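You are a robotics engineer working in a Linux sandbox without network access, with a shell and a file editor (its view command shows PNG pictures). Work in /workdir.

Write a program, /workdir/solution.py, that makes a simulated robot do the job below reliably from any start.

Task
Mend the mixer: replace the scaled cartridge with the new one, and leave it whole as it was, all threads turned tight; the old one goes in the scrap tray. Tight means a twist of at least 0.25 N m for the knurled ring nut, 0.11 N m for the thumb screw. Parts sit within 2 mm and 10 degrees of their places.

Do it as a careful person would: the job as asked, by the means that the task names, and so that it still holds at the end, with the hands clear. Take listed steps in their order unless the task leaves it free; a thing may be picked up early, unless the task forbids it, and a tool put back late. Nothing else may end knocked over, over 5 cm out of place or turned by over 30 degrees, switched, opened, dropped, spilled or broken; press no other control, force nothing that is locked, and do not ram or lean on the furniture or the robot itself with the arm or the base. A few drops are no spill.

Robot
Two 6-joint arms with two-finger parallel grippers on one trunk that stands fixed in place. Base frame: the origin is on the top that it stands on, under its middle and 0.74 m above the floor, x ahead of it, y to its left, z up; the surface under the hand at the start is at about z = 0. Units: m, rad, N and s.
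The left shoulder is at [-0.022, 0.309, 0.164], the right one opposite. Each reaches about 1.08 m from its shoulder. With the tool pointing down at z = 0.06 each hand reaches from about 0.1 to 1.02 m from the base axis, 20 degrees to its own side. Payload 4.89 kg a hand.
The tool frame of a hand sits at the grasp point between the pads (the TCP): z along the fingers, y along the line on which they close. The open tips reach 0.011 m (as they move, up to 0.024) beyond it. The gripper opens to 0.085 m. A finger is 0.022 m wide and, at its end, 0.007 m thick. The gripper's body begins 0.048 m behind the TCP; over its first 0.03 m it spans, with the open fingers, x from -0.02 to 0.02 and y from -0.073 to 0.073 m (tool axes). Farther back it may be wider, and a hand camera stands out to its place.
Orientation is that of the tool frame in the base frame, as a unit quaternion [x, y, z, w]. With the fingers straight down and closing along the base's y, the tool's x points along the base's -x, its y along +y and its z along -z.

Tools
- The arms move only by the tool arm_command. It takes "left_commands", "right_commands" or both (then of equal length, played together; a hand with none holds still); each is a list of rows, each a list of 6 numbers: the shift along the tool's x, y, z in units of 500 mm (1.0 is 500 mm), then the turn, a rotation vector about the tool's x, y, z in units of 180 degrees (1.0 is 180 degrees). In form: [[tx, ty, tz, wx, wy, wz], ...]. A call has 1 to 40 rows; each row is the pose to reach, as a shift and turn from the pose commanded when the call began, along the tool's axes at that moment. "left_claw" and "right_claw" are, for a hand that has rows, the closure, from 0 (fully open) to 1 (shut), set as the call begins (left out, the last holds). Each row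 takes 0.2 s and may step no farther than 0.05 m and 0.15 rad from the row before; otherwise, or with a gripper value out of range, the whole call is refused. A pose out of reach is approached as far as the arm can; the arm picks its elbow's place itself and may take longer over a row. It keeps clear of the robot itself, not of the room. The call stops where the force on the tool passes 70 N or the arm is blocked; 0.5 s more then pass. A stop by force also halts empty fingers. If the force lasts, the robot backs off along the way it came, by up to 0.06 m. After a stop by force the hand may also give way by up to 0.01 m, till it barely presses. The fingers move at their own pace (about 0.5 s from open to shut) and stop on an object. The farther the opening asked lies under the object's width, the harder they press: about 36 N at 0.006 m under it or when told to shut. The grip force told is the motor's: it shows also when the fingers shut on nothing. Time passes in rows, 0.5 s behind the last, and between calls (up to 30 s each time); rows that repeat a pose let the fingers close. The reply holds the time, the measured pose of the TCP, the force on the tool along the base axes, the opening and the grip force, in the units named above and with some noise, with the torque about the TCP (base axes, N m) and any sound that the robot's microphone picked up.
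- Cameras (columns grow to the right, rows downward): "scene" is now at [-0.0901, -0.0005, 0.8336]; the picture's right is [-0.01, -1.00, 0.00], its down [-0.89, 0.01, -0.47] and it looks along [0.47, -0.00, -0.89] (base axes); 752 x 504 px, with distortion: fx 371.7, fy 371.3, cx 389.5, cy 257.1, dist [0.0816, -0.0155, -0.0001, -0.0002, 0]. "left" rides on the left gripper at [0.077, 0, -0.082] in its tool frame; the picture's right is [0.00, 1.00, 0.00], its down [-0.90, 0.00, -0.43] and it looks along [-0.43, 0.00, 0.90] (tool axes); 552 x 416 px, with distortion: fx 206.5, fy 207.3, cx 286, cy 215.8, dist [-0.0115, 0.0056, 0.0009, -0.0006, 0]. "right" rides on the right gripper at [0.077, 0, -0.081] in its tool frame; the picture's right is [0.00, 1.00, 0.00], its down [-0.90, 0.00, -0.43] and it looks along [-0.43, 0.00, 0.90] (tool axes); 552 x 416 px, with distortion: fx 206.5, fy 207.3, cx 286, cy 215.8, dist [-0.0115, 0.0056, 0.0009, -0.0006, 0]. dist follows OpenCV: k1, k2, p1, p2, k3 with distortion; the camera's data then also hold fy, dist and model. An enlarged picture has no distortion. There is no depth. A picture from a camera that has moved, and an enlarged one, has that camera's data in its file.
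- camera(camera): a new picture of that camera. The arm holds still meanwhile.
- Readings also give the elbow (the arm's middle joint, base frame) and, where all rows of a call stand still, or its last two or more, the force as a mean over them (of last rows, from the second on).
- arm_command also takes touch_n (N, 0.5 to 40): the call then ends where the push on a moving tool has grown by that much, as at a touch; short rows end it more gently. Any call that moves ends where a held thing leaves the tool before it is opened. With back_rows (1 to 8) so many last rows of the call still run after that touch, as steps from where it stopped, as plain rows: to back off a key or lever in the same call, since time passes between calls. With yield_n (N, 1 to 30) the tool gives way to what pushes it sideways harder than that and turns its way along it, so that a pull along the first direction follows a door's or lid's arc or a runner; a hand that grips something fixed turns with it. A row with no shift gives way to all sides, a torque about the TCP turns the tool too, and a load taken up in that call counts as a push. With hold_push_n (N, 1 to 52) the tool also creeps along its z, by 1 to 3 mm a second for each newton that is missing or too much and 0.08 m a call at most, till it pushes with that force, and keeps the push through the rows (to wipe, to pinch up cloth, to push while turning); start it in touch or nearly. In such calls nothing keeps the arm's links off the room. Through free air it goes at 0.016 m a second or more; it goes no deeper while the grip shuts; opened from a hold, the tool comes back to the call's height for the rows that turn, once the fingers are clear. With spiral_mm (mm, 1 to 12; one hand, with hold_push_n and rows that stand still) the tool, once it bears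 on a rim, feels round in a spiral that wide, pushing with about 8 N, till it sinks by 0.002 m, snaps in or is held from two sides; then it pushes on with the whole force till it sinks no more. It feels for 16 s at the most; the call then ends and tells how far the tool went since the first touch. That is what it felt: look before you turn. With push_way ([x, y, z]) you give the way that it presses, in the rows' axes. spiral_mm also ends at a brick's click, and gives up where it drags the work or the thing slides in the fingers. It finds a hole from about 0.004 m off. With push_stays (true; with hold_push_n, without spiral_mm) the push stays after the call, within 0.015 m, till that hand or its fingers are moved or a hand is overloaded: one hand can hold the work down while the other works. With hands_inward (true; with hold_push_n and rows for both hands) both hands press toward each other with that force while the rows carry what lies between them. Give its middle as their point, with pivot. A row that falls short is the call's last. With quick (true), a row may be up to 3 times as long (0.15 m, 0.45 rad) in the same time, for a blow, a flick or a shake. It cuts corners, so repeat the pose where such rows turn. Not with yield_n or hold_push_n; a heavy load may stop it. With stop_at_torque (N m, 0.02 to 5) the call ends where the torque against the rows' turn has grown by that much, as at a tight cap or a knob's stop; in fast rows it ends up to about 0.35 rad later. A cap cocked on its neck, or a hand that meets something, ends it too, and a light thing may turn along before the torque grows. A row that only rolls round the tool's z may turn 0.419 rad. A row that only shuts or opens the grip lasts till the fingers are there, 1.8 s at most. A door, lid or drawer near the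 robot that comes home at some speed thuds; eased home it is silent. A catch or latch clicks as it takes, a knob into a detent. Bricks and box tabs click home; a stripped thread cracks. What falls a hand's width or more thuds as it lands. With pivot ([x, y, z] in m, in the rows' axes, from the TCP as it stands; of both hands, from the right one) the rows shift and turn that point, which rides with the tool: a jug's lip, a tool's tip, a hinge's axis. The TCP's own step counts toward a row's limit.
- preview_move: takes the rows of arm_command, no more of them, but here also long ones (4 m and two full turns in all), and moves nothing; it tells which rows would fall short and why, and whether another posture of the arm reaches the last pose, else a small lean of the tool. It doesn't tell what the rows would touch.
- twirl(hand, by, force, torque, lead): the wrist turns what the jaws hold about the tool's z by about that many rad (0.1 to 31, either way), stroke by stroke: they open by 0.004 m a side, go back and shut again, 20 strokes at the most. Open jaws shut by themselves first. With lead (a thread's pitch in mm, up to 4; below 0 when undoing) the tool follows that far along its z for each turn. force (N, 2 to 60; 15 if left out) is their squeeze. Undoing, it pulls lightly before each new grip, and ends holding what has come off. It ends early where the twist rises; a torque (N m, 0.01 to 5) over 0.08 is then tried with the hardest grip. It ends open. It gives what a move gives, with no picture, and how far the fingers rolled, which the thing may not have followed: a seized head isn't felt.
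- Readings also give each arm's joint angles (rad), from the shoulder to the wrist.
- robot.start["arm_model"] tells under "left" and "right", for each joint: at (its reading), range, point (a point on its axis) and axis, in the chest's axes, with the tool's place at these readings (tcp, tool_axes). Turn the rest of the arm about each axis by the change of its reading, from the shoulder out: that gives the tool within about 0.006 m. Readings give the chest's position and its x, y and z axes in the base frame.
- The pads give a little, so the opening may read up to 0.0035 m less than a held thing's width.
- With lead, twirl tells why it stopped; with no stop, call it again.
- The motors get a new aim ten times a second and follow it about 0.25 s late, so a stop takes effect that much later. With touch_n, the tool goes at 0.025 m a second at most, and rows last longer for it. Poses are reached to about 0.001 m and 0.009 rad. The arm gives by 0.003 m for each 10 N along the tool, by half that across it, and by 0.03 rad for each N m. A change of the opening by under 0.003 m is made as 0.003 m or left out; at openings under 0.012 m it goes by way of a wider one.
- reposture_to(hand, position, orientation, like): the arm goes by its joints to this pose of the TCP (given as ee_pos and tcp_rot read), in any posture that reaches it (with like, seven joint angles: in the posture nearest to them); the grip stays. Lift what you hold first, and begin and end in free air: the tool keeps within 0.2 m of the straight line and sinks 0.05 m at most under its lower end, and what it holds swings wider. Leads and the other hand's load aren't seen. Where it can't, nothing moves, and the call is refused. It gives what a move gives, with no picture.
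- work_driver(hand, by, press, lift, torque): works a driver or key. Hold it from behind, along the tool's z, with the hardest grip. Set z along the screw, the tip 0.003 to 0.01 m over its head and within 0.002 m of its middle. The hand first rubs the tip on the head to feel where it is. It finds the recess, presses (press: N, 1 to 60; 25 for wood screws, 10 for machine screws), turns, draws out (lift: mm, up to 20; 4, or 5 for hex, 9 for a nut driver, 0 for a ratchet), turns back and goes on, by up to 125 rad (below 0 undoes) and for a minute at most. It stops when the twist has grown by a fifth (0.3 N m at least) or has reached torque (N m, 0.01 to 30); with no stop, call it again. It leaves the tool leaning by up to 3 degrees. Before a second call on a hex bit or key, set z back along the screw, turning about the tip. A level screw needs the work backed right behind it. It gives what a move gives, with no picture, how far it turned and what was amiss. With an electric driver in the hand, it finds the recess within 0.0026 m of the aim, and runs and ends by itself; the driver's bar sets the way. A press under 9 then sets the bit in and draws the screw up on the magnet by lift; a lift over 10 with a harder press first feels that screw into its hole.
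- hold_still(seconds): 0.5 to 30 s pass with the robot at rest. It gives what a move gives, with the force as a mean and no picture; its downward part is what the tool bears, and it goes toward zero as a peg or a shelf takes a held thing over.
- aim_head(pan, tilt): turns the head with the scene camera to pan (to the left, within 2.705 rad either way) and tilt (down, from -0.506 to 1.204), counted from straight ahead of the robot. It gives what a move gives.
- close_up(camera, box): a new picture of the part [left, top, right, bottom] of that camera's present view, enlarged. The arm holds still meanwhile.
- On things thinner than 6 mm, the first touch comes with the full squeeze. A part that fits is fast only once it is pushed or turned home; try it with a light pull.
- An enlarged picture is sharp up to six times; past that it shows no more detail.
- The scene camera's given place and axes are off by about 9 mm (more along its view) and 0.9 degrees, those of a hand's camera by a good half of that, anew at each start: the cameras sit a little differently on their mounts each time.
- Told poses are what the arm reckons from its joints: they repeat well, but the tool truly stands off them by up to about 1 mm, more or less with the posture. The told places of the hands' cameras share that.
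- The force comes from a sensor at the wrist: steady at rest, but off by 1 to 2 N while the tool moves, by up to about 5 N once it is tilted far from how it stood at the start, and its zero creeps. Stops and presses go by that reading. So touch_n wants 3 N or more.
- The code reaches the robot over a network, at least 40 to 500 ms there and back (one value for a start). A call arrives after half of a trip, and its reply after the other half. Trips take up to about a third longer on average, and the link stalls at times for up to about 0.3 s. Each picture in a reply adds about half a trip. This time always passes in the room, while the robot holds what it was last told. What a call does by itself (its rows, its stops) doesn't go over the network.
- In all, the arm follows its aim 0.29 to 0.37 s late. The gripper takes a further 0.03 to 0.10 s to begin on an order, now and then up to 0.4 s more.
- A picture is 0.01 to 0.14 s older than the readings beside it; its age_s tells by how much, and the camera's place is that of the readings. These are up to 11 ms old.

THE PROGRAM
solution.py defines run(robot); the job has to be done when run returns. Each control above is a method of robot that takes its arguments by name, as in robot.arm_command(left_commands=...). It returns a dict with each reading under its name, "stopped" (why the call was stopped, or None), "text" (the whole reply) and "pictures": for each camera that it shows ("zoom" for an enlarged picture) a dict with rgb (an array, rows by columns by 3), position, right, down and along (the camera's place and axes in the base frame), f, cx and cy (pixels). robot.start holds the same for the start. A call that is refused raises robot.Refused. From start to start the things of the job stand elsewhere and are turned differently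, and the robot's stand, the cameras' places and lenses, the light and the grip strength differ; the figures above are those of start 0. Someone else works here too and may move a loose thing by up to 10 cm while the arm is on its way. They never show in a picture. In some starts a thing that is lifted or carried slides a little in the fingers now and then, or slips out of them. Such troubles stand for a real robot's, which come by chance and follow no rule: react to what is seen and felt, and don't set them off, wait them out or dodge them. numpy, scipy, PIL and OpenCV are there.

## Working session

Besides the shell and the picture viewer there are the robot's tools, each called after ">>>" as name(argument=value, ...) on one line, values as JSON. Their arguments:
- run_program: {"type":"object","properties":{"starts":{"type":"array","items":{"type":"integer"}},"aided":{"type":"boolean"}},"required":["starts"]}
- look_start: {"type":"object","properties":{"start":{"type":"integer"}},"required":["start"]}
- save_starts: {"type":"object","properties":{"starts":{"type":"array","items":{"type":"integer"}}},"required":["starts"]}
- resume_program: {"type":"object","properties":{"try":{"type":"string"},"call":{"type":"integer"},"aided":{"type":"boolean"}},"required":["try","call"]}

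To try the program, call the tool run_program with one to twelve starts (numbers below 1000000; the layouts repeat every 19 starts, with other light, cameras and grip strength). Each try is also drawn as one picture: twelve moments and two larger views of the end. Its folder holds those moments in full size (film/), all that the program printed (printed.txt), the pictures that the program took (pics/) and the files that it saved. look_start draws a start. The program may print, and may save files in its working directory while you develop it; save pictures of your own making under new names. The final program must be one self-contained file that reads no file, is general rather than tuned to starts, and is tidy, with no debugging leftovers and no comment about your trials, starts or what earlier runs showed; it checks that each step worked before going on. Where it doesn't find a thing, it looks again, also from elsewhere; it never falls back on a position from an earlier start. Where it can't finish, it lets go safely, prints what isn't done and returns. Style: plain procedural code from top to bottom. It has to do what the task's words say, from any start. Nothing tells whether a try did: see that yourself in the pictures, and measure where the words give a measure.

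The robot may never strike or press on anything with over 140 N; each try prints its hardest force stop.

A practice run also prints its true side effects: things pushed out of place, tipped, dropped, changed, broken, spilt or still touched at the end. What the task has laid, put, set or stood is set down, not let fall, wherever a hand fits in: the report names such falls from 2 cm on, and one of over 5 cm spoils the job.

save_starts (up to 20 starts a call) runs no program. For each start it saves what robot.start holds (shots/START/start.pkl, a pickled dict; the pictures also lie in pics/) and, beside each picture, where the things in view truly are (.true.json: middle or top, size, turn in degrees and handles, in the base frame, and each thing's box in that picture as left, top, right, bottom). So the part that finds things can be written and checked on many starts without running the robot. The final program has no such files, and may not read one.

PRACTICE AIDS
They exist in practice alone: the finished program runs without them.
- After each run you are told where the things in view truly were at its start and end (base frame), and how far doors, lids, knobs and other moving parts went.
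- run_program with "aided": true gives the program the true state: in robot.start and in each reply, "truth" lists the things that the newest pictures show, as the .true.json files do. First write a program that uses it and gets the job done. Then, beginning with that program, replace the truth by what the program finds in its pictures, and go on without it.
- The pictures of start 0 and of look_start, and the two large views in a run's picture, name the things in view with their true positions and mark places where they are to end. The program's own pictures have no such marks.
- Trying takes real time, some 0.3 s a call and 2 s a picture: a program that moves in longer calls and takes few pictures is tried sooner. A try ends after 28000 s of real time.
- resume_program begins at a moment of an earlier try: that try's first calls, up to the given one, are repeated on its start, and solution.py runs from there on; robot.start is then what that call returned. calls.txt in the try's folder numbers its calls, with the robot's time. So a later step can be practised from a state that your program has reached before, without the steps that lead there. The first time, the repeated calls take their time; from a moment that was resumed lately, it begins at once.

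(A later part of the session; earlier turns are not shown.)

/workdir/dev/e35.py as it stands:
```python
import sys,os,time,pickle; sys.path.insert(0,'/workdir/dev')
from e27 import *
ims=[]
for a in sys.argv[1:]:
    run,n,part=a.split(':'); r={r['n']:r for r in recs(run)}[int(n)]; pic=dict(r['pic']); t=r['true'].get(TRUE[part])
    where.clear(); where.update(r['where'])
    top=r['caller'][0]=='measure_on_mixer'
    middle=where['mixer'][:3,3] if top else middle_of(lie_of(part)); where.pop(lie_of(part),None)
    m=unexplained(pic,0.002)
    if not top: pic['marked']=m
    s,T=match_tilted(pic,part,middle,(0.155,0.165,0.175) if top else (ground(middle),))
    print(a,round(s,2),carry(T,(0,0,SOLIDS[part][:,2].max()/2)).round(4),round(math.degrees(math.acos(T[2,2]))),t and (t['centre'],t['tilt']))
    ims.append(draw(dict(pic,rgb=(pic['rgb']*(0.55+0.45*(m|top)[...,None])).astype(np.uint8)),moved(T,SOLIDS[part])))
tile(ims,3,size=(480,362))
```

>>> run_program(starts=[147,148,149,150,151,152,153,154,155,156,157,158], aided=true)

```text
start 147: the program ran to its end; ended at 2677 s after 802 calls; force stops 0; side effects: none; picture: runs/049_start147/film.png
truly, at the start (base frame, m): new cartridge middle [0.253, -0.202, 0.042], turned 160.0 degrees; mixer lever middle [0.245, -0.04, 0.188], turned -90.0 degrees; chrome shroud middle [0.245, -0.08, 0.161], turned -90.0 degrees; thumb screw middle [0.245, -0.08, 0.199], turned -90.0 degrees; scrap top [0.26, 0.21, 0.004], turned -90.0 degrees; leaflet middle [0.502, -0.066, 0.133], turned -99.0 degrees
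truly, at the end (base frame, m): new cartridge middle [0.245, -0.08, 0.153], turned -89.0 degrees; mixer lever middle [0.208, -0.187, 0.013], turned 161.0 degrees; knurled ring nut middle [0.245, -0.08, 0.158], turned 165.0 degrees; chrome shroud middle [0.245, -0.08, 0.161], turned 116.0 degrees; thumb screw middle [0.278, -0.167, 0.012], turned 13.0 degrees; scaled cartridge middle [0.282, 0.164, 0.031], turned 5.0 degrees; scrap top [0.26, 0.21, 0.004], turned -90.0 degrees
DROP lever <[ 119.2 -157.5  152.4] yaw 163.1 tilt 0.3>
While trying to take off the lever: the lever slipped out of the fingers.
DROP ring nut <[ 308.9 -510.7  576.3] yaw -65.6 tilt 0.5>
While trying to take off the ring nut: row 1 steps farther than a row can; nothing moved.
DROP old cartridge <[260.9 209.2  58.8] yaw 126.0 tilt 0.7>
While trying to put the old cartridge in the scrap tray: the old cartridge slipped out of the fingers.
DROP new cartridge lying <[538.7 223.   79.7] yaw 84.4 tilt 90.0>
While trying to fit the new cartridge: the new cartridge lying slipped out of the fingers.
While trying to fit the lever: the lever does not come to stand upright.
While trying to fit the lever: the lever does not come to stand upright.
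While trying to fit the lever: the lever does not come to stand upright.
While trying to fit the lever: the lever does not come to stand upright.
Not done: fit the lever; turn the thumb screw tight.
calls 801 time 2677.2

start 148: the program ran to its end; ended at 953 s after 436 calls; force stops 0; side effects: mx screw on the floor; picture: runs/049_start148/film.png
truly, at the start (base frame, m): new cartridge middle [0.359, -0.043, 0.042], turned -169.0 degrees; mixer lever middle [0.295, -0.091, 0.188], turned -90.0 degrees; chrome shroud middle [0.295, -0.13, 0.161], turned -90.0 degrees; thumb screw middle [0.295, -0.13, 0.199], turned -90.0 degrees; scrap top [0.31, 0.16, 0.004], turned -90.0 degrees; leaflet middle [0.622, -0.111, 0.133], turned -106.0 degrees
truly, at the end (base frame, m): mixer lever middle [0.296, -0.091, 0.186], turned -90.0 degrees; chrome shroud middle [0.295, -0.13, 0.161], turned 170.0 degrees; thumb screw middle [-0.331, -0.315, -0.728], turned 122.0 degrees; scaled cartridge middle [0.31, 0.159, 0.046], turned -52.0 degrees; scrap top [0.31, 0.16, 0.004], turned -90.0 degrees
DROP lever <[ 263.2 -135.6  229.6] yaw 112.6 tilt 0.4>
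While trying to take off the lever: the lever slipped out of the fingers.
DROP shroud <[ 294.8 -130.1  171.9] yaw 90.4 tilt 0.0>
While trying to take off the shroud: the shroud slipped out of the fingers.
DROP old cartridge <[305.2 152.3  82.9] yaw 117.9 tilt 0.1>
While trying to put the old cartridge in the scrap tray: the old cartridge slipped out of the fingers.
DROP ring nut <[460.7  59.5  12.6] yaw -1.0 tilt 0.0>
While trying to fit the ring nut and turn it tight: the ring nut slipped out of the fingers.
DROP lever upside down <[  30.2 -160.6   12.2] yaw -97.9 tilt 0.2>
While trying to fit the lever: the lever upside down slipped out of the fingers.
While trying to turn the thumb screw tight: row 1 steps farther than a row can; nothing moved.
While trying to turn the thumb screw tight: row 1 steps farther than a row can; nothing moved.
While trying to turn the thumb screw tight: row 1 steps farther than a row can; nothing moved.
While trying to turn the thumb screw tight: row 1 steps farther than a row can; nothing moved.
Not done: turn the thumb screw tight.
calls 432 time 952.9

start 149: the program ran to its end; ended at 874 s after 347 calls; force stops 0; side effects: none; picture: runs/049_start149/film.png
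truly, at the start (base frame, m): new cartridge middle [0.285, -0.379, 0.042], turned 178.0 degrees; mixer lever middle [0.245, -0.09, 0.188], turned -90.0 degrees; chrome shroud middle [0.245, -0.13, 0.161], turned -90.0 degrees; thumb screw middle [0.245, -0.13, 0.199], turned -90.0 degrees; scrap top [0.26, 0.16, 0.004], turned -90.0 degrees; leaflet middle [0.444, -0.179, 0.133], turned -87.0 degrees
truly, at the end (base frame, m): mixer lever middle [0.244, -0.09, 0.187], turned -89.0 degrees; chrome shroud middle [0.245, -0.13, 0.161], turned 129.0 degrees; thumb screw middle [0.245, -0.13, 0.199], turned 45.0 degrees; scaled cartridge middle [0.26, 0.159, 0.046], turned 54.0 degrees; scrap top [0.26, 0.16, 0.004], turned -90.0 degrees
DROP shroud <[ 244.7 -129.5  191.6] yaw 89.6 tilt 0.0>
While trying to take off the shroud: the shroud slipped out of the fingers.
DROP ring nut <[ 244.8 -129.8  184.3] yaw 89.6 tilt 0.0>
While trying to take off the ring nut: the ring nut slipped out of the fingers.
While trying to take off the ring nut: the ring nut slipped out of the fingers.
DROP new cartridge <[ 275.5 -272.5  139.6] yaw 36.3 tilt 0.2>
While trying to fit the new cartridge: the new cartridge slipped out of the fingers.
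DROP ring nut upside down <[450.7 324.1 125.5] yaw 15.8 tilt 30.0>
While trying to fit the ring nut and turn it tight: the ring nut upside down slipped out of the fingers.
The mixer is mended.
calls 347 time 873.9

start 150: the program ran to its end; ended at 763 s after 290 calls; force stops 0; side effects: none; picture: runs/049_start150/film.png
truly, at the start (base frame, m): new cartridge middle [0.152, -0.219, 0.042], turned -136.0 degrees; mixer lever middle [0.295, -0.041, 0.188], turned -90.0 degrees; chrome shroud middle [0.295, -0.08, 0.161], turned -90.0 degrees; thumb screw middle [0.295, -0.08, 0.199], turned -90.0 degrees; scrap top [0.31, 0.21, 0.004], turned -90.0 degrees; leaflet middle [0.595, -0.052, 0.133], turned -94.0 degrees
truly, at the end (base frame, m): new cartridge middle [0.295, -0.08, 0.153], turned -93.0 degrees; mixer lever middle [0.297, -0.04, 0.187], turned -93.0 degrees; knurled ring nut middle [0.295, -0.08, 0.158], turned 173.0 degrees; chrome shroud middle [0.295, -0.08, 0.161], turned -36.0 degrees; thumb screw middle [0.295, -0.08, 0.199], turned 42.0 degrees; scaled cartridge middle [0.31, 0.209, 0.046], turned 50.0 degrees; scrap top [0.31, 0.21, 0.004], turned -90.0 degrees
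DROP shroud <[294.7 -80.  180.8] yaw 89.6 tilt 0.0>
While trying to take off the shroud: the shroud slipped out of the fingers.
While trying to take off the ring nut: the ring nut slipped out of the fingers.
DROP new cartridge <[ 152.2 -218.7    8.2] yaw 42.7 tilt 0.1>
While trying to fit the new cartridge: the new cartridge slipped out of the fingers.
DROP lever <[180.1  60.8  11.8] yaw 129.1 tilt 0.2>
While trying to fit the lever: the lever slipped out of the fingers.
The mixer is mended.
calls 290 time 762.6

start 151: the program ran to its end; ended at 668 s after 272 calls; force stops 0; side effects: none; picture: runs/049_start151/film.png
truly, at the start (base frame, m): new cartridge middle [0.258, -0.094, 0.042], turned 93.0 degrees; mixer lever middle [0.245, 0.059, 0.188], turned -90.0 degrees; chrome shroud middle [0.245, 0.02, 0.161], turned -90.0 degrees; thumb screw middle [0.245, 0.02, 0.199], turned -90.0 degrees; scrap top [0.26, 0.31, 0.004], turned -90.0 degrees; leaflet middle [0.584, 0.166, 0.133], turned -80.0 degrees; scrap tray middle [0.26, 0.31, 0.016], turned -90.0 degrees
truly, at the end (base frame, m): new cartridge middle [0.258, -0.094, 0.042], turned 93.0 degrees; mixer lever middle [0.373, -0.09, 0.013], turned 49.0 degrees; chrome shroud middle [0.245, 0.02, 0.162], turned -84.0 degrees; thumb screw middle [0.4, -0.06, 0.024], turned -147.0 degrees; scaled cartridge middle [0.245, 0.02, 0.153], turned -90.0 degrees; scrap top [0.26, 0.31, 0.004], turned -90.0 degrees
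DROP shroud <[244.2  19.2 230.3] yaw 90.2 tilt 0.0>
While trying to take off the shroud: the shroud slipped out of the fingers.
While trying to take off the ring nut: the fingers did not get the ring nut.
While trying to take off the ring nut: the ring nut is nowhere to be seen.
While trying to take off the ring nut: the ring nut is nowhere to be seen.
While trying to take off the ring nut: the ring nut is nowhere to be seen.
Not done: take off the ring nut; put the old cartridge in the scrap tray; fit the new cartridge; fit the ring nut and turn it tight; fit the shroud; fit the lever; turn the thumb screw tight.
calls 272 time 667.6

start 152: the program ran to its end; ended at 657 s after 290 calls; force stops 0; side effects: none; picture: runs/049_start152/film.png
truly, at the start (base frame, m): new cartridge middle [0.233, -0.302, 0.042], turned -6.0 degrees; mixer lever middle [0.245, -0.09, 0.188], turned -90.0 degrees; chrome shroud middle [0.245, -0.13, 0.161], turned -90.0 degrees; thumb screw middle [0.245, -0.13, 0.199], turned -90.0 degrees; scrap top [0.26, 0.16, 0.004], turned -90.0 degrees; leaflet middle [0.519, -0.174, 0.133], turned -98.0 degrees
truly, at the end (base frame, m): new cartridge middle [0.245, -0.13, 0.153], turned -93.0 degrees; mixer lever middle [0.247, -0.09, 0.187], turned -93.0 degrees; chrome shroud middle [0.245, -0.13, 0.161], turned 115.0 degrees; thumb screw middle [0.245, -0.13, 0.199], turned 47.0 degrees; scaled cartridge middle [0.26, 0.159, 0.046], turned -60.0 degrees; scrap top [0.26, 0.16, 0.004], turned -90.0 degrees
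DROP shroud <[ 244.6 -129.8  201.9] yaw 89.7 tilt 0.0>
While trying to take off the shroud: the shroud slipped out of the fingers.
DROP new cartridge <[ 242.1 -237.6  176.1] yaw 143.4 tilt 0.2>
While trying to fit the new cartridge: the new cartridge slipped out of the fingers.
DROP lever <[  80.7 -180.    11.7] yaw -165.7 tilt 0.0>
While trying to fit the lever: the lever slipped out of the fingers.
The mixer is mended.
calls 290 time 656.7

start 153: the program ran to its end; ended at 813 s after 346 calls; force stops 0; side effects: none; picture: runs/049_start153/film.png
truly, at the start (base frame, m): new cartridge middle [0.336, -0.361, 0.042], turned -16.0 degrees; mixer lever middle [0.295, -0.14, 0.188], turned -90.0 degrees; chrome shroud middle [0.295, -0.18, 0.161], turned -90.0 degrees; thumb screw middle [0.295, -0.18, 0.199], turned -90.0 degrees; scrap top [0.31, 0.11, 0.004], turned -90.0 degrees
truly, at the end (base frame, m): mixer lever middle [0.295, -0.14, 0.187], turned -90.0 degrees; knurled ring nut middle [0.295, -0.18, 0.158], turned -163.0 degrees; chrome shroud middle [0.295, -0.18, 0.161], turned 65.0 degrees; thumb screw middle [0.295, -0.18, 0.199], turned 46.0 degrees; scaled cartridge middle [0.31, 0.11, 0.046], turned -65.0 degrees; scrap top [0.31, 0.11, 0.004], turned -90.0 degrees
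While trying to fit the new cartridge: the new cartridge slipped out of the fingers.
DROP new cartridge askew <[181.1 -19.1  45. ] yaw 121.9 tilt 0.3>
While trying to fit the new cartridge: the new cartridge askew slipped out of the fingers.
While trying to fit the new cartridge: the new cartridge slipped out of the fingers.
DROP ring nut <[481.  120.   12.4] yaw -1.2 tilt 0.1>
While trying to fit the ring nut and turn it tight: the ring nut slipped out of the fingers.
DROP lever <[ 139.5 -182.    12.8] yaw -160.1 tilt 0.1>
While trying to fit the lever: the lever slipped out of the fingers.
The mixer is mended.
calls 346 time 812.8

start 154: the program ran to its end; ended at 703 s after 293 calls; force stops 0; side effects: none; picture: runs/049_start154/film.png
truly, at the start (base frame, m): new cartridge middle [0.042, -0.172, 0.042], turned -144.0 degrees; mixer lever middle [0.145, 0.009, 0.188], turned -90.0 degrees; chrome shroud middle [0.145, -0.03, 0.161], turned -90.0 degrees; thumb screw middle [0.145, -0.03, 0.199], turned -90.0 degrees; scrap top [0.16, 0.26, 0.004], turned -90.0 degrees; leaflet middle [0.476, -0.072, 0.133], turned -79.0 degrees
truly, at the end (base frame, m): new cartridge middle [0.145, -0.03, 0.153], turned -90.0 degrees; mixer lever middle [0.145, 0.01, 0.187], turned -90.0 degrees; knurled ring nut middle [0.145, -0.03, 0.158], turned 38.0 degrees; chrome shroud middle [0.145, -0.03, 0.161], turned 11.0 degrees; thumb screw middle [0.145, -0.03, 0.199], turned 43.0 degrees; scaled cartridge middle [0.162, 0.21, 0.046], turned 180.0 degrees; scrap top [0.16, 0.26, 0.004], turned -90.0 degrees
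DROP ring nut <[144.5 -29.4 195.8] yaw 89.6 tilt 0.0>
While trying to take off the ring nut: the ring nut slipped out of the fingers.
DROP old cartridge <[183.8 217.8  84.6] yaw -91.1 tilt 0.2>
While trying to put the old cartridge in the scrap tray: the old cartridge slipped out of the fingers.
DROP new cartridge <[  42.  -171.2    8.1] yaw 34.9 tilt 0.0>
While trying to fit the new cartridge: the new cartridge slipped out of the fingers.
The mixer is mended.
calls 293 time 702.4

start 155: the program ran to its end; ended at 1218 s after 522 calls; force stops 0; side effects: none; picture: runs/049_start155/film.png
truly, at the start (base frame, m): new cartridge middle [0.243, -0.1, 0.042], turned 142.0 degrees; mixer lever middle [0.245, 0.059, 0.188], turned -90.0 degrees; chrome shroud middle [0.245, 0.02, 0.161], turned -90.0 degrees; thumb screw middle [0.245, 0.02, 0.199], turned -90.0 degrees; scrap top [0.26, 0.31, 0.004], turned -90.0 degrees; leaflet middle [0.6, 0.078, 0.133], turned -77.0 degrees
truly, at the end (base frame, m): mixer lever middle [0.246, 0.06, 0.187], turned -91.0 degrees; knurled ring nut middle [0.245, 0.02, 0.158], turned 28.0 degrees; chrome shroud middle [0.245, 0.02, 0.161], turned 159.0 degrees; thumb screw middle [0.245, 0.02, 0.199], turned 48.0 degrees; scaled cartridge middle [0.259, 0.295, 0.046], turned 52.0 degrees; scrap top [0.26, 0.31, 0.004], turned -90.0 degrees
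DROP lever <[ 380.  -100.4  107.2] yaw 44.1 tilt 0.1>
While trying to take off the lever: the lever slipped out of the fingers.
DROP shroud <[419.8 -40.5  44.4] yaw -15.9 tilt 0.1>
While trying to take off the shroud: the shroud slipped out of the fingers.
DROP ring nut <[244.5  20.2 208.1] yaw 89.8 tilt 0.0>
While trying to take off the ring nut: the ring nut slipped out of the fingers.
DROP old cartridge <[244.7  20.  135.6] yaw 89.8 tilt 0.0>
While trying to put the old cartridge in the scrap tray: the old cartridge slipped out of the fingers.
DROP new cartridge <[246.   -3.5 194.1] yaw 136.2 tilt 0.3>
While trying to fit the new cartridge: the new cartridge slipped out of the fingers.
DROP lever on its screw <[ 307.2 -167.9   11.9] yaw 43.3 tilt 0.0>
While trying to fit the lever: the lever on its screw slipped out of the fingers.
DROP thumb screw upside down <[ 311.2 -180.5  113.3] yaw 82.0 tilt 7.6>
While trying to turn the thumb screw tight: the thumb screw upside down slipped out of the fingers.
While trying to turn the thumb screw tight: the thumb screw could not be measured.
The mixer is mended.
calls 522 time 1218.3

start 156: the program ran to its end; ended at 626 s after 275 calls; force stops 0; side effects: none; picture: runs/049_start156/film.png
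truly, at the start (base frame, m): new cartridge middle [0.177, -0.254, 0.042], turned -88.0 degrees; mixer lever middle [0.195, 0.01, 0.188], turned -90.0 degrees; chrome shroud middle [0.195, -0.03, 0.161], turned -90.0 degrees; thumb screw middle [0.195, -0.03, 0.199], turned -90.0 degrees; scrap top [0.21, 0.26, 0.004], turned -90.0 degrees; leaflet middle [0.405, -0.105, 0.133], turned -90.0 degrees
truly, at the end (base frame, m): new cartridge middle [0.195, -0.03, 0.153], turned -90.0 degrees; mixer lever middle [0.021, -0.228, 0.013], turned 12.0 degrees; chrome shroud middle [0.195, -0.03, 0.161], turned 166.0 degrees; thumb screw middle [0.06, -0.22, 0.024], turned 175.0 degrees; scaled cartridge middle [0.211, 0.244, 0.046], turned 44.0 degrees; scrap top [0.21, 0.26, 0.004], turned -90.0 degrees
DROP lever <[ 297.9 -346.2  572.9] yaw 164.7 tilt 0.3>
While trying to take off the lever: row 1 steps farther than a row can; nothing moved.
DROP shroud <[195.4 -30.  171. ] yaw 89.8 tilt 0.1>
While trying to take off the shroud: the shroud slipped out of the fingers.
DROP new cartridge <[ 176.2 -254.1   11.9] yaw 91.7 tilt 0.0>
While trying to fit the new cartridge: the new cartridge slipped out of the fingers.
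DROP ring nut <[520.2 199.1 223.9] yaw -1.3 tilt 0.6>
While trying to fit the ring nut and turn it tight: the ring nut slipped out of the fingers.
While trying to fit the lever: row 1 steps farther than a row can; nothing moved.
While trying to fit the lever: the right hand cannot reach where it should go.
While trying to fit the lever: the right hand cannot reach where it should go.
While trying to fit the lever: the right hand cannot reach where it should go.
Not done: fit the lever; turn the thumb screw tight.
calls 273 time 625.5

start 157: the program ran to its end; ended at 450 s after 194 calls; force stops 0; side effects: none; picture: runs/049_start157/film.png
truly, at the start (base frame, m): new cartridge middle [0.221, -0.317, 0.042], turned -36.0 degrees; mixer lever middle [0.195, -0.14, 0.188], turned -90.0 degrees; chrome shroud middle [0.195, -0.18, 0.161], turned -90.0 degrees; thumb screw middle [0.195, -0.18, 0.199], turned -90.0 degrees; scrap top [0.21, 0.11, 0.004], turned -90.0 degrees; leaflet middle [0.498, -0.033, 0.133], turned -83.0 degrees
truly, at the end (base frame, m): new cartridge middle [0.221, -0.317, 0.042], turned -36.0 degrees; mixer lever middle [0.002, -0.188, 0.013], turned 11.0 degrees; knurled ring nut middle [0.46, 0.258, 0.007], turned -74.0 degrees; chrome shroud middle [0.321, 0.259, 0.011], turned -122.0 degrees; thumb screw middle [0.041, -0.18, 0.024], turned 176.0 degrees; scaled cartridge middle [0.378, 0.387, 0.017], turned 18.0 degrees; scrap top [0.21, 0.11, 0.004], turned -90.0 degrees
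DROP shroud <[ 195.5 -179.5  191.3] yaw 89.4 tilt 0.0>
While trying to take off the shroud: the shroud slipped out of the fingers.
DROP ring nut <[ 195.1 -180.   185.1] yaw 89.4 tilt 0.1>
While trying to take off the ring nut: the ring nut slipped out of the fingers.
DROP old cartridge <[231.2  19.5 169.8] yaw 164.7 tilt 0.6>
While trying to put the old cartridge in the scrap tray: the old cartridge slipped out of the fingers.
While trying to put the old cartridge in the scrap tray: the scrap tray is out of reach.
While trying to put the old cartridge in the scrap tray: the scrap tray is out of reach.
While trying to put the old cartridge in the scrap tray: the scrap tray is out of reach.
Not done: put the old cartridge in the scrap tray; fit the new cartridge; fit the ring nut and turn it tight; fit the shroud; fit the lever; turn the thumb screw tight.
calls 194 time 450.4

start 158: the program ran to its end; ended at 607 s after 245 calls; force stops 0; side effects: none; picture: runs/049_start158/film.png
truly, at the start (base frame, m): new cartridge middle [0.408, -0.014, 0.042], turned -66.0 degrees; mixer lever middle [0.295, -0.04, 0.188], turned -90.0 degrees; chrome shroud middle [0.295, -0.08, 0.161], turned -90.0 degrees; thumb screw middle [0.295, -0.08, 0.199], turned -90.0 degrees; scrap top [0.31, 0.21, 0.004], turned -90.0 degrees
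truly, at the end (base frame, m): new cartridge middle [0.279, -0.241, 0.042], turned -68.0 degrees; mixer lever middle [0.103, -0.155, 0.013], turned 22.0 degrees; knurled ring nut middle [0.461, 0.259, 0.007], turned 3.0 degrees; chrome shroud middle [0.208, 0.056, 0.011], turned 156.0 degrees; thumb screw middle [0.14, -0.14, 0.024], turned 147.0 degrees; scaled cartridge middle [0.308, 0.21, 0.046], turned -55.0 degrees; scrap top [0.31, 0.21, 0.004], turned -90.0 degrees
DROP shroud <[210.2  54.  174.9] yaw -25.0 tilt 0.3>
While trying to take off the shroud: the shroud slipped out of the fingers.
DROP ring nut <[295.  -79.3 183.4] yaw 90.0 tilt 0.0>
While trying to take off the ring nut: the ring nut slipped out of the fingers.
DROP old cartridge <[295.7 -79.  135.3] yaw 90.0 tilt 0.0>
While trying to put the old cartridge in the scrap tray: the old cartridge slipped out of the fingers.
DROP new cartridge <[410.  -13.7  12.4] yaw -157.5 tilt 0.0>
While trying to fit the new cartridge: the new cartridge slipped out of the fingers.
While trying to fit the new cartridge: the new cartridge does not go on.
While trying to fit the new cartridge: the new cartridge does not go on.
While trying to fit the new cartridge: the new cartridge does not go on.
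Not done: fit the new cartridge; fit the ring nut and turn it tight; fit the shroud; fit the lever; turn the thumb screw tight.
calls 245 time 607.4
```

```bash
cd /workdir; cat > dev/w.sh <<'EOF'
#!/bin/bash
# w.sh run from lines [include-regex]
grep -vE "^   -> (search|fit|likeness)|preview every|^spot|^hover|spot False|hover True|^measure|^take_from_table" /workdir/runs/$1/trace.txt | sed 's/ g=[0-9.]*//; s/ arm / /; s/  */ /g; s/, /,/g; s/ Tz=[-0-9.]*//; s/claw=/c/; s/touch_n=/T/; s/knurled //; s/chrome //' | awk -v p="$2" 'f||$0~p{f=1;print}' | grep -E "${4:-.}" | cut -c1-${5:-170} | head -n ${3:-60}
EOF
chmod +x dev/w.sh; dev/w.sh 049_start156 'STEP fit the lever' 40 . 260
```

```text
STEP fit the lever
 #256 t=592.9 n=15 c0.247 p=[ 59.8 -219.3 70.8] y=12.2 F=[-0.4,0.2,0.1] w=0.0643 
 #257 close_up left mixer lever:[ 21 -228 13]y12t0
 -> measure True lever <[ 58.5 -221.1 -0. ] yaw -168.3 tilt 0.0>
 #258 t=599.1 Rn=25 p=[ 61.4 -201.8 600.2] y=51.8 F=[-1.1,0.0,0.6] w=0.0852 right hand out of reach,approached as far as the arm can: row 7 (row 7: the arm would meet the other arm; short by 0.03 m and 0.122 rad)
 #259 t=600.7 n=2 c0.102 p=[ 59.7 -219.2 70.9] y=12.2 F=[-0.2,0.0,0.1] w=0.0763 
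 #260 t=602.1 n=3 p=[ 59.8 -219.5 100.9] y=12.2 F=[-0.2,-0.1,-1.2] w=0.0763 
 #261 t=603.3 Rn=24 p=[ 74.3 -201.9 600.4] y=48.6 F=[-1.8,-0.3,0.1] w=0.0852 right hand out of reach,approached as far as the arm can: row 2 (row 2: the arm would meet the other arm; short by 0.019 m and 0.07 rad)
 #262 t=604.3 Rn=27 p=[ 74.2 -201.9 600.4] y=48.6 F=[-1.9,-0.2,0.0] w=0.0852 right hand out of reach,approached as far as the arm can: row 1 (row 1: the arm would meet the other arm; short by 0.02 m and 0.105 rad)
 SETBACK in take_from_table the right hand cannot reach where it should go
 #263 t=605.7 n=2 c0.0 p=[ 59.8 -219.6 100.7] y=12.2 F=[0.0,-0.2,-0.8] w=0.0852 
 #264 t=607.1 n=3 p=[ 59.9 -219.4 130.7] y=12.2 F=[-0.2,-0.2,-0.6] w=0.0852 
 #265 t=608.3 Rn=24 p=[ 98.7 -202.4 601. ] y=42.7 F=[-1.2,0.4,1.0] w=0.0852 right hand out of reach,approached as far as the arm can: row 2 (row 2: the arm would meet the other arm; short by 0.006 m and 0.035 rad)
 #266 t=609.3 Rn=27 p=[ 98.8 -202.3 600.9] y=42.7 F=[-1.1,0.5,0.8] w=0.0852 right hand out of reach,approached as far as the arm can: row 1 (row 1: the arm would meet the other arm; short by 0.019 m and 0.087 rad)
 SETBACK in take_from_table the right hand cannot reach where it should go
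 #267 t=610.5 n=2 c0.0 p=[ 59.9 -219.4 130.5] y=12.2 F=[-0.2,-0.3,-0.6] w=0.0852 
 #268 t=611.9 n=3 p=[ 60.3 -219.4 160.9] y=12.2 F=[-0.3,-0.8,-0.9] w=0.0852 
 #269 t=613.1 Rn=23 p=[ 122. -205.7 601. ] y=37.4 F=[-0.6,0.9,0.6] w=0.0852 right hand out of reach,approached as far as the arm can: row 2 (row 2: the arm would meet the other arm; short by 0.008 m and 0.035 rad)
 #270 t=614.1 Rn=26 p=[ 122. -205.7 601. ] y=37.4 F=[-0.7,0.9,0.6] w=0.0852 right hand out of reach,approached as far as the arm can: row 1 (row 1: the arm would meet the other arm; short by 0.02 m and 0.087 rad)
 SETBACK in take_from_table the right hand cannot reach where it should go
STEP get the hands clear
 #271 t=621.1 n=30 p=[-70.5 268.2 602.4] y=-90.0 F=[-0.2,-1.2,-1.0] w=0.0852 
 #272 t=622.5 n=3 p=[-74.9 269.9 600.2] y=-90.0 F=[-0.3,-0.6,-0.3] w=0.0852 
 #273 t=625.5 Rn=11 p=[ -74.4 -270. 600.3] y=90.0 F=[-1.2,0.3,0.6] w=0.0852 
```

```bash
cd /workdir && dev/w.sh 049_start148 'STEP take off the lever' 22 ; echo ....; dev/w.sh 049_start148 'STEP turn the thumb' 200 | grep -vE "camera|preview" | tail -32
```

```text
STEP take off the lever
take_from_mixer lever
 #58 t=137.3 n=24 c0.247 p=[ 293.9 -129.6 240.8] y=-67.0 F=[0.2,0.0,-0.1] w=0.0645 
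 #59 t=139.3 n=6 c0.247 p=[ 295.5 -130.7 241. ] y=-89.4 F=[0.4,-0.1,0.1] w=0.0645 
 #60 t=142.2 T4 n=11 p=[ 294.7 -129.9 201.1] y=-89.8 F=[0.2,0.0,0.7] w=0.0645 
 #61 t=144.5 n=2 c1.0 p=[ 294.7 -129.9 201.2] y=-89.8 F=[-0.1,0.1,0.3] w=0.044 
 #62 t=146.0 T40 n=4 p=[ 294.7 -129.7 213.4] y=-89.8 F=[-0.3,0.5,-2.1] w=0.044 
 #63 t=147.3 n=3 p=[ 294.6 -129.6 238.2] y=-89.8 F=[0.0,-0.1,-2.0] w=0.044 
 #64 camera scene mixer lever:[295 -90 223]y-90t3
 -> spot True scrap tray <[312.6 150.1 0. ] yaw -90.0 tilt 0.0>
free_place left
 -> free_place <[ 140. -140. 0.] yaw -157.8 tilt 0.0> 
set_down left
 #67 t=150.9 n=4 p=[ 263. -135.4 255.8] y=-67.7 F=[0.5,0.1,-1.4] w=0.044 
DROP lever <[ 263.2 -135.6 229.6] yaw 112.6 tilt 0.4> [('set_down','left')]
 #68 t=152.2 n=3 c0.388 p=[ 232.4 -139.2 262.6] y=-45.0 F=[0.2,0.5,-0.2] w=0.0525 heard: thud,thud,thud
 SETBACK in set_down the lever slipped out of the fingers
seek lever
 #69 t=157.8 n=24 p=[-73.8 269. 600.8] y=-89.9 F=[0.2,0.0,-0.2] w=0.0525 heard: thud
 #70 t=159.1 n=2 c0.0 p=[-73.8 269. 600.8] y=-89.9 F=[0.4,0.2,-0.4] w=0.0853 
 #71 camera scene mixer lever:[ 35 -130 13]y-99t180
 -> spot True lever <[ 33.5 -171. 0. ] yaw 83.0 tilt 0.0>
....
 -> spot True thumb screw lying <[306.6 -50. 0. ] yaw -23.0 tilt 0.0>
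 #399 t=865.4 n=13 c0.0 p=[315.6 -54. 239.3] y=-105.3 F=[0.2,0.4,0.0] w=0.0853 
 #400 close_up left thumb screw:[-331 -315 -728]y122t180
 -> measure False 
 #402 t=874.7 n=12 c0.0 p=[189.4 -24.4 300.4] y=-45.0 F=[0.0,0.0,-0.7] w=0.0853 
 -> spot True thumb screw lying <[ -50.1 -411.2 0. ] yaw 7.0 tilt 0.0>
 #404 t=883.6 Rn=25 p=[ 222.7 -648.2 656.6] y=-83.4 F=[0.1,-0.2,-0.5] w=0.0853 
 #405 t=885.1 Rn=4 p=[ 194.6 -670.1 679.9] y=-89.6 F=[-0.1,0.1,-0.1] w=0.0853 
 -> hover False 
 -> hover False 
 -> spot True thumb screw lying <[278.8 -73.1 0. ] yaw 150.0 tilt 0.0>
 #413 t=894.8 Rn=25 p=[ -50.5 -248.4 600.2] y=82.1 F=[0.0,0.0,0.0] w=0.0853 
 #414 t=896.3 Rn=4 p=[ -74.2 -269.4 600.8] y=89.7 F=[-0.3,0.2,0.2] w=0.0853 
 #416 t=898.5 n=7 c0.0 p=[269.4 -68.4 240.1] y=-39.6 F=[0.0,0.4,0.0] w=0.0853 
 #417 close_up left thumb screw:[-331 -315 -728]y122t180
 -> measure False 
 -> spot True thumb screw lying <[ -52.1 -281.2 0. ] yaw 7.0 tilt 0.0>
 #418 t=914.4 Rn=25 p=[ 222.7 -648.1 654.5] y=-83.2 F=[-0.2,0.2,0.1] w=0.0853 
 #419 t=915.9 Rn=4 p=[ 194.7 -670.3 680.2] y=-90.2 F=[-0.1,0.2,-0.4] w=0.0853 
 #421 t=919.6 n=14 c0.0 p=[ 22.8 -252.9 161.1] y=-33.2 F=[0.5,0.4,-0.5] w=0.0853 
 #422 close_up left thumb screw:[-331 -315 -728]y122t180
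 -> measure False 
 #424 t=925.6 n=16 c0.0 p=[ 188.8 -237.2 300.5] y=44.8 F=[-0.4,0.3,-0.7] w=0.0853 
 -> spot True thumb screw lying <[ 374.2 -455.5 0. ] yaw -40.0 tilt 0.0>
 #426 t=934.7 Rn=25 p=[ 197.9 -667.6 677.1] y=-89.1 F=[-0.2,0.2,0.2] w=0.0853 right hand out of reach,approached as far as the arm can: row 2 (row 2: the arm would meet t
 #427 t=935.9 Rn=25 p=[ 198. -667.5 677.2] y=-89.1 F=[0.1,0.1,0.0] w=0.0853 right hand out of reach,approached as far as the arm can: row 2 (row 2: the arm would meet the
 #428 t=937.1 Rn=25 p=[ 198. -667.5 677.2] y=-89.1 F=[-0.3,-0.1,0.0] w=0.0853 right hand out of reach,approached as far as the arm can: row 2 (row 2: the arm would meet t
 #429 t=938.3 Rn=25 p=[ 197.9 -667.6 677.1] y=-89.1 F=[-0.5,-0.1,0.0] w=0.0853 right hand out of reach,approached as far as the arm can: row 2 (row 2: the arm would meet 
STEP get the hands clear
 #430 t=945.7 n=32 p=[-75.6 269.5 600.2] y=-89.7 F=[0.1,0.5,-0.6] w=0.0853 
 #431 t=951.4 Rn=25 p=[ -52.1 -249.3 600.1] y=82.3 F=[-0.2,0.2,-0.1] w=0.0853 
 #432 t=952.9 Rn=4 p=[ -74.5 -269.9 600.4] y=90.0 F=[0.1,0.6,0.1] w=0.0853 
```

```bash
cd /workdir && dev/w.sh 049_start147 'STEP fit the lever' 75 | grep -vE "camera|preview"
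```

```text
STEP fit the lever
 -> take_from_table False 
 #290 t=657.7 n=21 p=[-73.6 270.3 599.6] y=-90.0 F=[0.3,0.8,0.5] w=0.0764 
 #291 t=661.9 Rn=17 Rc0.0 p=[244.9 -79.3 340.1] y=178.5 F=[-0.7,0.3,0.7] w=0.0853 
 #293 t=664.2 Rn=6 p=[248.9 -87.4 275.4] y=177.5 F=[-0.3,0.3,0.6] w=0.0853 
 #294 close_up right 
 #295 t=668.3 Rn=16 p=[248.9 -87.9 274.3] y=85.7 F=[-0.7,0.6,0.7] w=0.0853 
 #296 close_up right 
 #297 t=672.3 Rn=16 p=[248.8 -87.6 275.8] y=-6.0 F=[-0.4,0.3,0.1] w=0.0853 
 #298 close_up right 
 #299 t=676.4 Rn=16 p=[248.7 -87.6 274.4] y=-97.9 F=[-0.1,0.6,0.6] w=0.0853 
 #300 close_up right 
 -> take_from_table False 
shove left lever
 #301 t=686.8 Rn=24 p=[ -59.1 -242.8 552.6] y=74.9 F=[0.0,0.7,-0.1] w=0.0853 
 #302 t=688.6 Rn=5 p=[ -74.3 -270. 600.5] y=89.8 F=[0.3,0.6,0.5] w=0.0853 
 #304 t=695.8 n=31 c1.0 p=[ 297.1 -199.6 109.8] y=172.7 F=[-0.4,-0.3,-0.2] w=0.0 
 #305 t=700.1 T5 n=18 p=[ 295.7 -199.6 37.9] y=172.3 F=[-0.5,0.1,0.3] w=0.0 
 #306 t=705.1 T12 n=21 p=[ 216. -188.8 38.3] y=172.3 F=[0.1,0.6,-0.3] w=0.0 
 #307 t=708.4 n=13 p=[ 295.9 -199.4 107.5] y=172.8 F=[0.3,0.8,-0.6] w=0.0 
 -> shove True 
seek lever
 #308 t=715.2 n=30 p=[-75.8 270.4 598.3] y=-90.0 F=[0.2,-0.2,-0.9] w=0.0 
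 #309 t=717.0 n=2 c0.0 p=[-75.8 270.5 598.2] y=-90.0 F=[0.2,0.0,-0.3] w=0.0853 
 -> spot True lever <[ 172.3 -175.1 0. ] yaw -17.0 tilt 0.0>
 #312 t=729.6 n=32 c0.0 p=[ 207.3 -187.2 161. ] y=70.6 F=[-0.4,0.6,0.4] w=0.0853 
 #313 close_up left mixer lever:[ 208 -187 13]y161t180
 -> measure True lever upside down <[ 179.2 -177.5 0. ] yaw 161.5 tilt 0.0>
 -> seek True 
 -> take_from_table False 
 -> take_from_table False 
shove left lever
 #315 t=742.6 n=24 c1.0 p=[ 267.3 -194.8 165.8] y=-103.8 F=[-0.3,0.8,0.5] w=0.0 
 #316 t=746.4 n=15 c1.0 p=[ 296.8 -197.2 108.5] y=172.4 F=[-0.5,0.8,0.5] w=0.0 
 #317 t=750.7 T5 n=18 p=[ 296.8 -196.8 37.9] y=172.4 F=[0.0,0.0,-0.1] w=0.0 
 #318 t=755.6 T12 n=21 p=[ 216.7 -186.5 38.1] y=172.4 F=[-0.1,0.2,0.0] w=0.0 
 #319 t=759.0 n=13 p=[ 297. -196.4 108.5] y=172.5 F=[0.0,0.9,0.0] w=0.0 
 -> shove True 
seek lever
 #320 t=765.8 n=30 p=[-75.6 270.7 597.9] y=-89.8 F=[0.3,0.9,-0.2] w=0.0 
 #321 t=767.5 n=2 c0.0 p=[-75.6 270.7 597.9] y=-89.8 F=[0.4,0.7,-0.4] w=0.0853 
 -> spot True lever <[ 172.3 -175.1 0. ] yaw -17.0 tilt 0.0>
 #324 t=779.7 n=32 c0.0 p=[ 206.7 -185.8 160.4] y=70.7 F=[-0.2,0.5,0.6] w=0.0853 
 #325 close_up left mixer lever:[ 208 -187 13]y161t180
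 -> measure True lever <[ 170.4 -174.7 -0. ] yaw -20.1 tilt 0.0>
 -> seek True 
 -> take_from_table False 
 -> take_from_table False 
shove left lever
 #327 t=790.9 n=24 c1.0 p=[ 266.8 -196.7 165.4] y=-103.9 F=[-0.2,0.3,-0.1] w=0.0 
 #328 t=794.7 n=15 c1.0 p=[ 295.5 -199.2 108.3] y=172.7 F=[0.0,-0.2,0.0] w=0.0 
 #329 t=799.0 T5 n=18 p=[ 295.7 -199.6 37.6] y=172.2 F=[-0.2,0.8,0.2] w=0.0 
 #330 t=803.9 T12 n=21 p=[ 216.3 -188.8 38.5] y=172.7 F=[0.2,0.9,-0.5] w=0.0 
 #331 t=807.3 n=13 p=[ 295.4 -199.2 107.4] y=172.7 F=[-1.1,1.0,-0.3] w=0.0 
 -> shove True 
seek lever
 #332 t=814.1 n=30 p=[-69.6 269.4 602.9] y=-90.2 F=[-0.4,0.0,-0.7] w=0.0 
 #333 t=815.4 n=3 p=[-75. 269.4 600.3] y=-90.2 F=[0.4,0.7,0.4] w=0.0 
 #334 t=817.0 n=2 c0.0 p=[-75. 269.5 600.3] y=-90.2 F=[0.1,0.8,-0.3] w=0.0848 
 -> spot True lever <[ 172.3 -175.1 0. ] yaw -17.0 tilt 0.0>
 #337 t=828.2 n=32 c0.0 p=[ 210. -185.6 161.3] y=71.0 F=[-0.2,0.8,-0.1] w=0.0848 
 #338 close_up left mixer lever:[ 208 -187 13]y161t180
 -> measure True lever <[ 170.2 -174.8 -0. ] yaw -20.0 tilt 0.0>
 -> seek True 
 -> take_from_table False 
 -> take_from_table False 
shove left lever
 #340 t=839.5 n=24 c1.0 p=[ 267.4 -196. 166.2] y=-103.6 F=[-0.2,1.0,0.6] w=0.0 
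 #341 t=843.0 n=14 c1.0 p=[ 295.3 -200. 108.2] y=172.3 F=[-0.4,0.5,-0.3] w=0.0 
```

```bash
cd /workdir && dev/w.sh 049_start151 'STEP take off the shroud' 70 | grep -vE "preview"
```

```text
STEP take off the shroud
take_from_mixer shroud
 #63 t=143.0 n=13 c0.106 p=[244. 20.4 215.2] y=42.3 F=[-0.3,0.0,0.9] w=0.0765 
 #64 t=145.9 T4 n=11 p=[245.1 19.6 173.9] y=42.8 F=[-0.5,-0.1,0.6] w=0.0765 
 #65 t=147.2 n=2 c1.0 p=[244.8 19.9 174. ] y=42.8 F=[0.0,-0.3,0.5] w=0.0579 
 #66 t=148.7 T40 n=4 p=[245. 19.2 186. ] y=42.8 F=[-0.2,-0.3,-0.1] w=0.0579 heard: pop
 #67 t=150.3 n=5 p=[244.8 19.4 236. ] y=42.8 F=[0.3,0.0,-0.4] w=0.0579 
 #68 camera scene shroud:[245 20 223]y-90t0
 -> spot True scrap tray <[264.2 311.1 0. ] yaw 90.0 tilt 0.0>
 -> spot True new cartridge <[238.2 -90.9 0. ] yaw -0.0 tilt 0.0>
free_place left
 -> free_place <[ 200. -200. 0.] yaw 72.4 tilt 0.0> 
set_down left
 #71 t=152.9 n=1 p=[244.5 19.6 254.3] y=42.8 F=[-0.3,-0.2,0.0] w=0.0579 
DROP shroud <[244.2 19.2 230.3] yaw 90.2 tilt 0.0> [('set_down','left')]
 #72 t=154.4 n=3 c0.224 p=[239.7 -77.4 259.7] y=34.8 F=[-0.2,0.1,0.8] w=0.0659 
 SETBACK in set_down the shroud slipped out of the fingers
 #73 t=155.8 n=2 c0.084 p=[239.8 -77.2 259.7] y=34.8 F=[-0.2,0.0,0.6] w=0.0781 
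 #74 t=157.0 n=3 p=[239.6 -77.2 290.1] y=34.8 F=[0.1,-0.3,0.0] w=0.0781 
seek shroud
 #75 t=162.4 n=23 p=[-71.7 269.9 602.5] y=-90.4 F=[-0.4,0.1,0.3] w=0.0781 
 #76 t=163.7 n=3 p=[-75. 269.8 600. ] y=-89.9 F=[0.2,-0.4,0.6] w=0.0781 
 #77 t=164.8 n=2 c0.0 p=[-75. 269.8 600. ] y=-89.9 F=[0.0,-0.5,0.7] w=0.0848 
 #78 camera scene shroud:[245 20 162]y-84t0
 #80 t=171.3 n=24 c0.0 p=[256. -47.2 298.6] y=82.0 F=[-0.3,0.3,0.6] w=0.0848 
 #81 t=172.8 n=4 c0.0 p=[240. -76.7 300.4] y=87.1 F=[0.3,0.4,0.6] w=0.0851 
 #82 camera left shroud:[245 20 162]y-84t0
 -> spot True shroud on edge <[268.9 -82.8 0. ] yaw 164.0 tilt 0.0>
 #84 t=176.6 n=8 c0.0 p=[265.5 -82.6 160.5] y=102.2 F=[-0.3,-0.1,1.0] w=0.0851 
 #85 close_up left shroud:[245 20 162]y-84t0
 -> measure False 
 -> spot True shroud on edge <[ 255.7 -102.1 0. ] yaw -40.0 tilt 0.0>
 #87 t=187.9 n=5 c0.0 p=[ 258.1 -104.1 159.9] y=96.0 F=[0.1,0.3,0.2] w=0.0851 
 #88 close_up left shroud:[245 20 162]y-84t0
 -> measure False 
 -> spot True shroud on edge <[ 271.5 -110.2 0. ] yaw -36.0 tilt 0.0>
 #90 t=199.7 n=5 c0.0 p=[ 274.8 -112.1 159.8] y=103.0 F=[-0.4,0.0,1.0] w=0.0851 
 #91 close_up left shroud:[245 20 162]y-84t0
 -> measure False 
 #93 t=212.7 n=24 c0.0 p=[346.4 68.1 256.2] y=-73.6 F=[0.0,-0.8,0.3] w=0.0851 
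 #94 t=215.5 n=11 c0.0 p=[350.6 125. 300.5] y=-135.2 F=[-0.6,-0.3,-0.1] w=0.0851 
 #95 camera left shroud:[245 20 162]y-84t0
 -> spot True shroud on edge <[287. 126.3 0. ] yaw -174.0 tilt 0.0>
 #97 t=221.5 n=8 c0.0 p=[284.8 126.2 200.1] y=-110.4 F=[0.2,-0.3,0.8] w=0.0848 
 #98 close_up left shroud:[245 20 162]y-84t0
 -> measure False 
 -> spot True shroud on edge <[287. 46.2 0. ] yaw -4.0 tilt 0.0>
 #100 t=236.0 n=10 c0.0 p=[289.8 45.5 199.3] y=-149.7 F=[-0.2,0.7,0.2] w=0.0851 
 #101 close_up left shroud:[245 20 162]y-84t0
 -> measure False 
 -> spot True shroud on edge <[471. 279.3 0. ] yaw 13.0 tilt 0.0>
 #103 t=250.2 n=13 c0.0 p=[474. 279.6 159.2] y=-131.8 F=[-0.8,-0.7,0.2] w=0.0851 
 #104 close_up left shroud:[245 20 162]y-84t0
 -> measure False 
 #106 t=256.3 n=16 c0.0 p=[139.8 124.6 301.6] y=-44.8 F=[0.0,-0.4,0.2] w=0.0851 
 #107 camera left shroud:[245 20 162]y-84t0
 -> spot True shroud on edge <[204.3 85. 0. ] yaw -96.0 tilt 0.0>
 #109 t=261.6 n=7 c0.0 p=[204.2 81.7 200. ] y=-57.0 F=[0.4,-0.1,0.9] w=0.0848 
 #110 close_up left shroud:[245 20 162]y-84t0
 -> measure False 
 -> spot True shroud on edge <[267.8 171. 0. ] yaw 86.0 tilt 0.0>
 #112 t=268.9 n=14 c0.0 p=[268.1 174.1 159.8] y=-127.3 F=[-0.3,-0.4,0.7] w=0.0848 
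 #113 close_up left shroud:[245 20 162]y-84t0
 -> measure False 
 -> spot True shroud on edge <[257. 194.2 0. ] yaw -3.0 tilt 0.0>
 #115 t=283.0 n=9 c0.0 p=[260.5 194.3 159.4] y=-95.4 F=[-0.1,-0.3,0.6] w=0.0851 
 #116 close_up left shroud:[245 20 162]y-84t0
 -> measure True shroud askew <[243.1 166.7 -0.5] yaw -179.4 tilt 0.0>
 -> seek True 
STEP take off the ring nut
```

```bash
cd /workdir && grep -B3 -A30 "#116 close_up" runs/049_start151/trace.txt | grep -E "likeness|measure" | cut -c1-100; python3 dev/e35.py 049_start151:116:shroud 049_start151:113:shroud 049_start151:85:shroud 049_start147:313:lever 049_start147:325:lever 2>&1 | tail -8; cat dev/show.py | head -30
```

```text
measure left shroud
   -> likeness 0.0281 
   -> likeness 0.3292 
   -> likeness 0.0240 
   -> likeness -0.0108 
   -> likeness 0.0063 
   -> likeness 0.0245 
   -> likeness 0.0398 
   -> likeness 0.0997 
   -> likeness -0.0052 
   -> likeness 0.3892 
    middle=where['mixer'][:3,3] if top else middle_of(lie_of(part)); where.pop(lie_of(part),None)
                                                      ~~~~~~^^^^^^
  File "/workdir/lib.py", line 409, in lie_of
    return next((name for name in where if THINGS[name].get('part', name) == part), None)
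  File "/workdir/lib.py", line 409, in <genexpr>
    return next((name for name in where if THINGS[name].get('part', name) == part), None)
                                           ~~~~~~^^^^^^
KeyError: 'old cartridge askew'
import sys; sys.path.insert(0,'/workdir/dev')
from util import *
# show.py cols run:n,n,n run:n ...
ims=[]
for a in sys.argv[2:]:
    run,ns=a.split(':'); ns=[int(n) for n in ns.split(',')]
    R={r['n']:r for r in recs(run)}
    for n in ns:
        im=cv2.resize(R[n]['raw']['rgb'],(552,416),interpolation=cv2.INTER_AREA); cv2.putText(im,f'{run}:{n}',(5,20),0,0.6,(255,255,0),1); ims.append(im)
tile(ims,int(sys.argv[1]))
```

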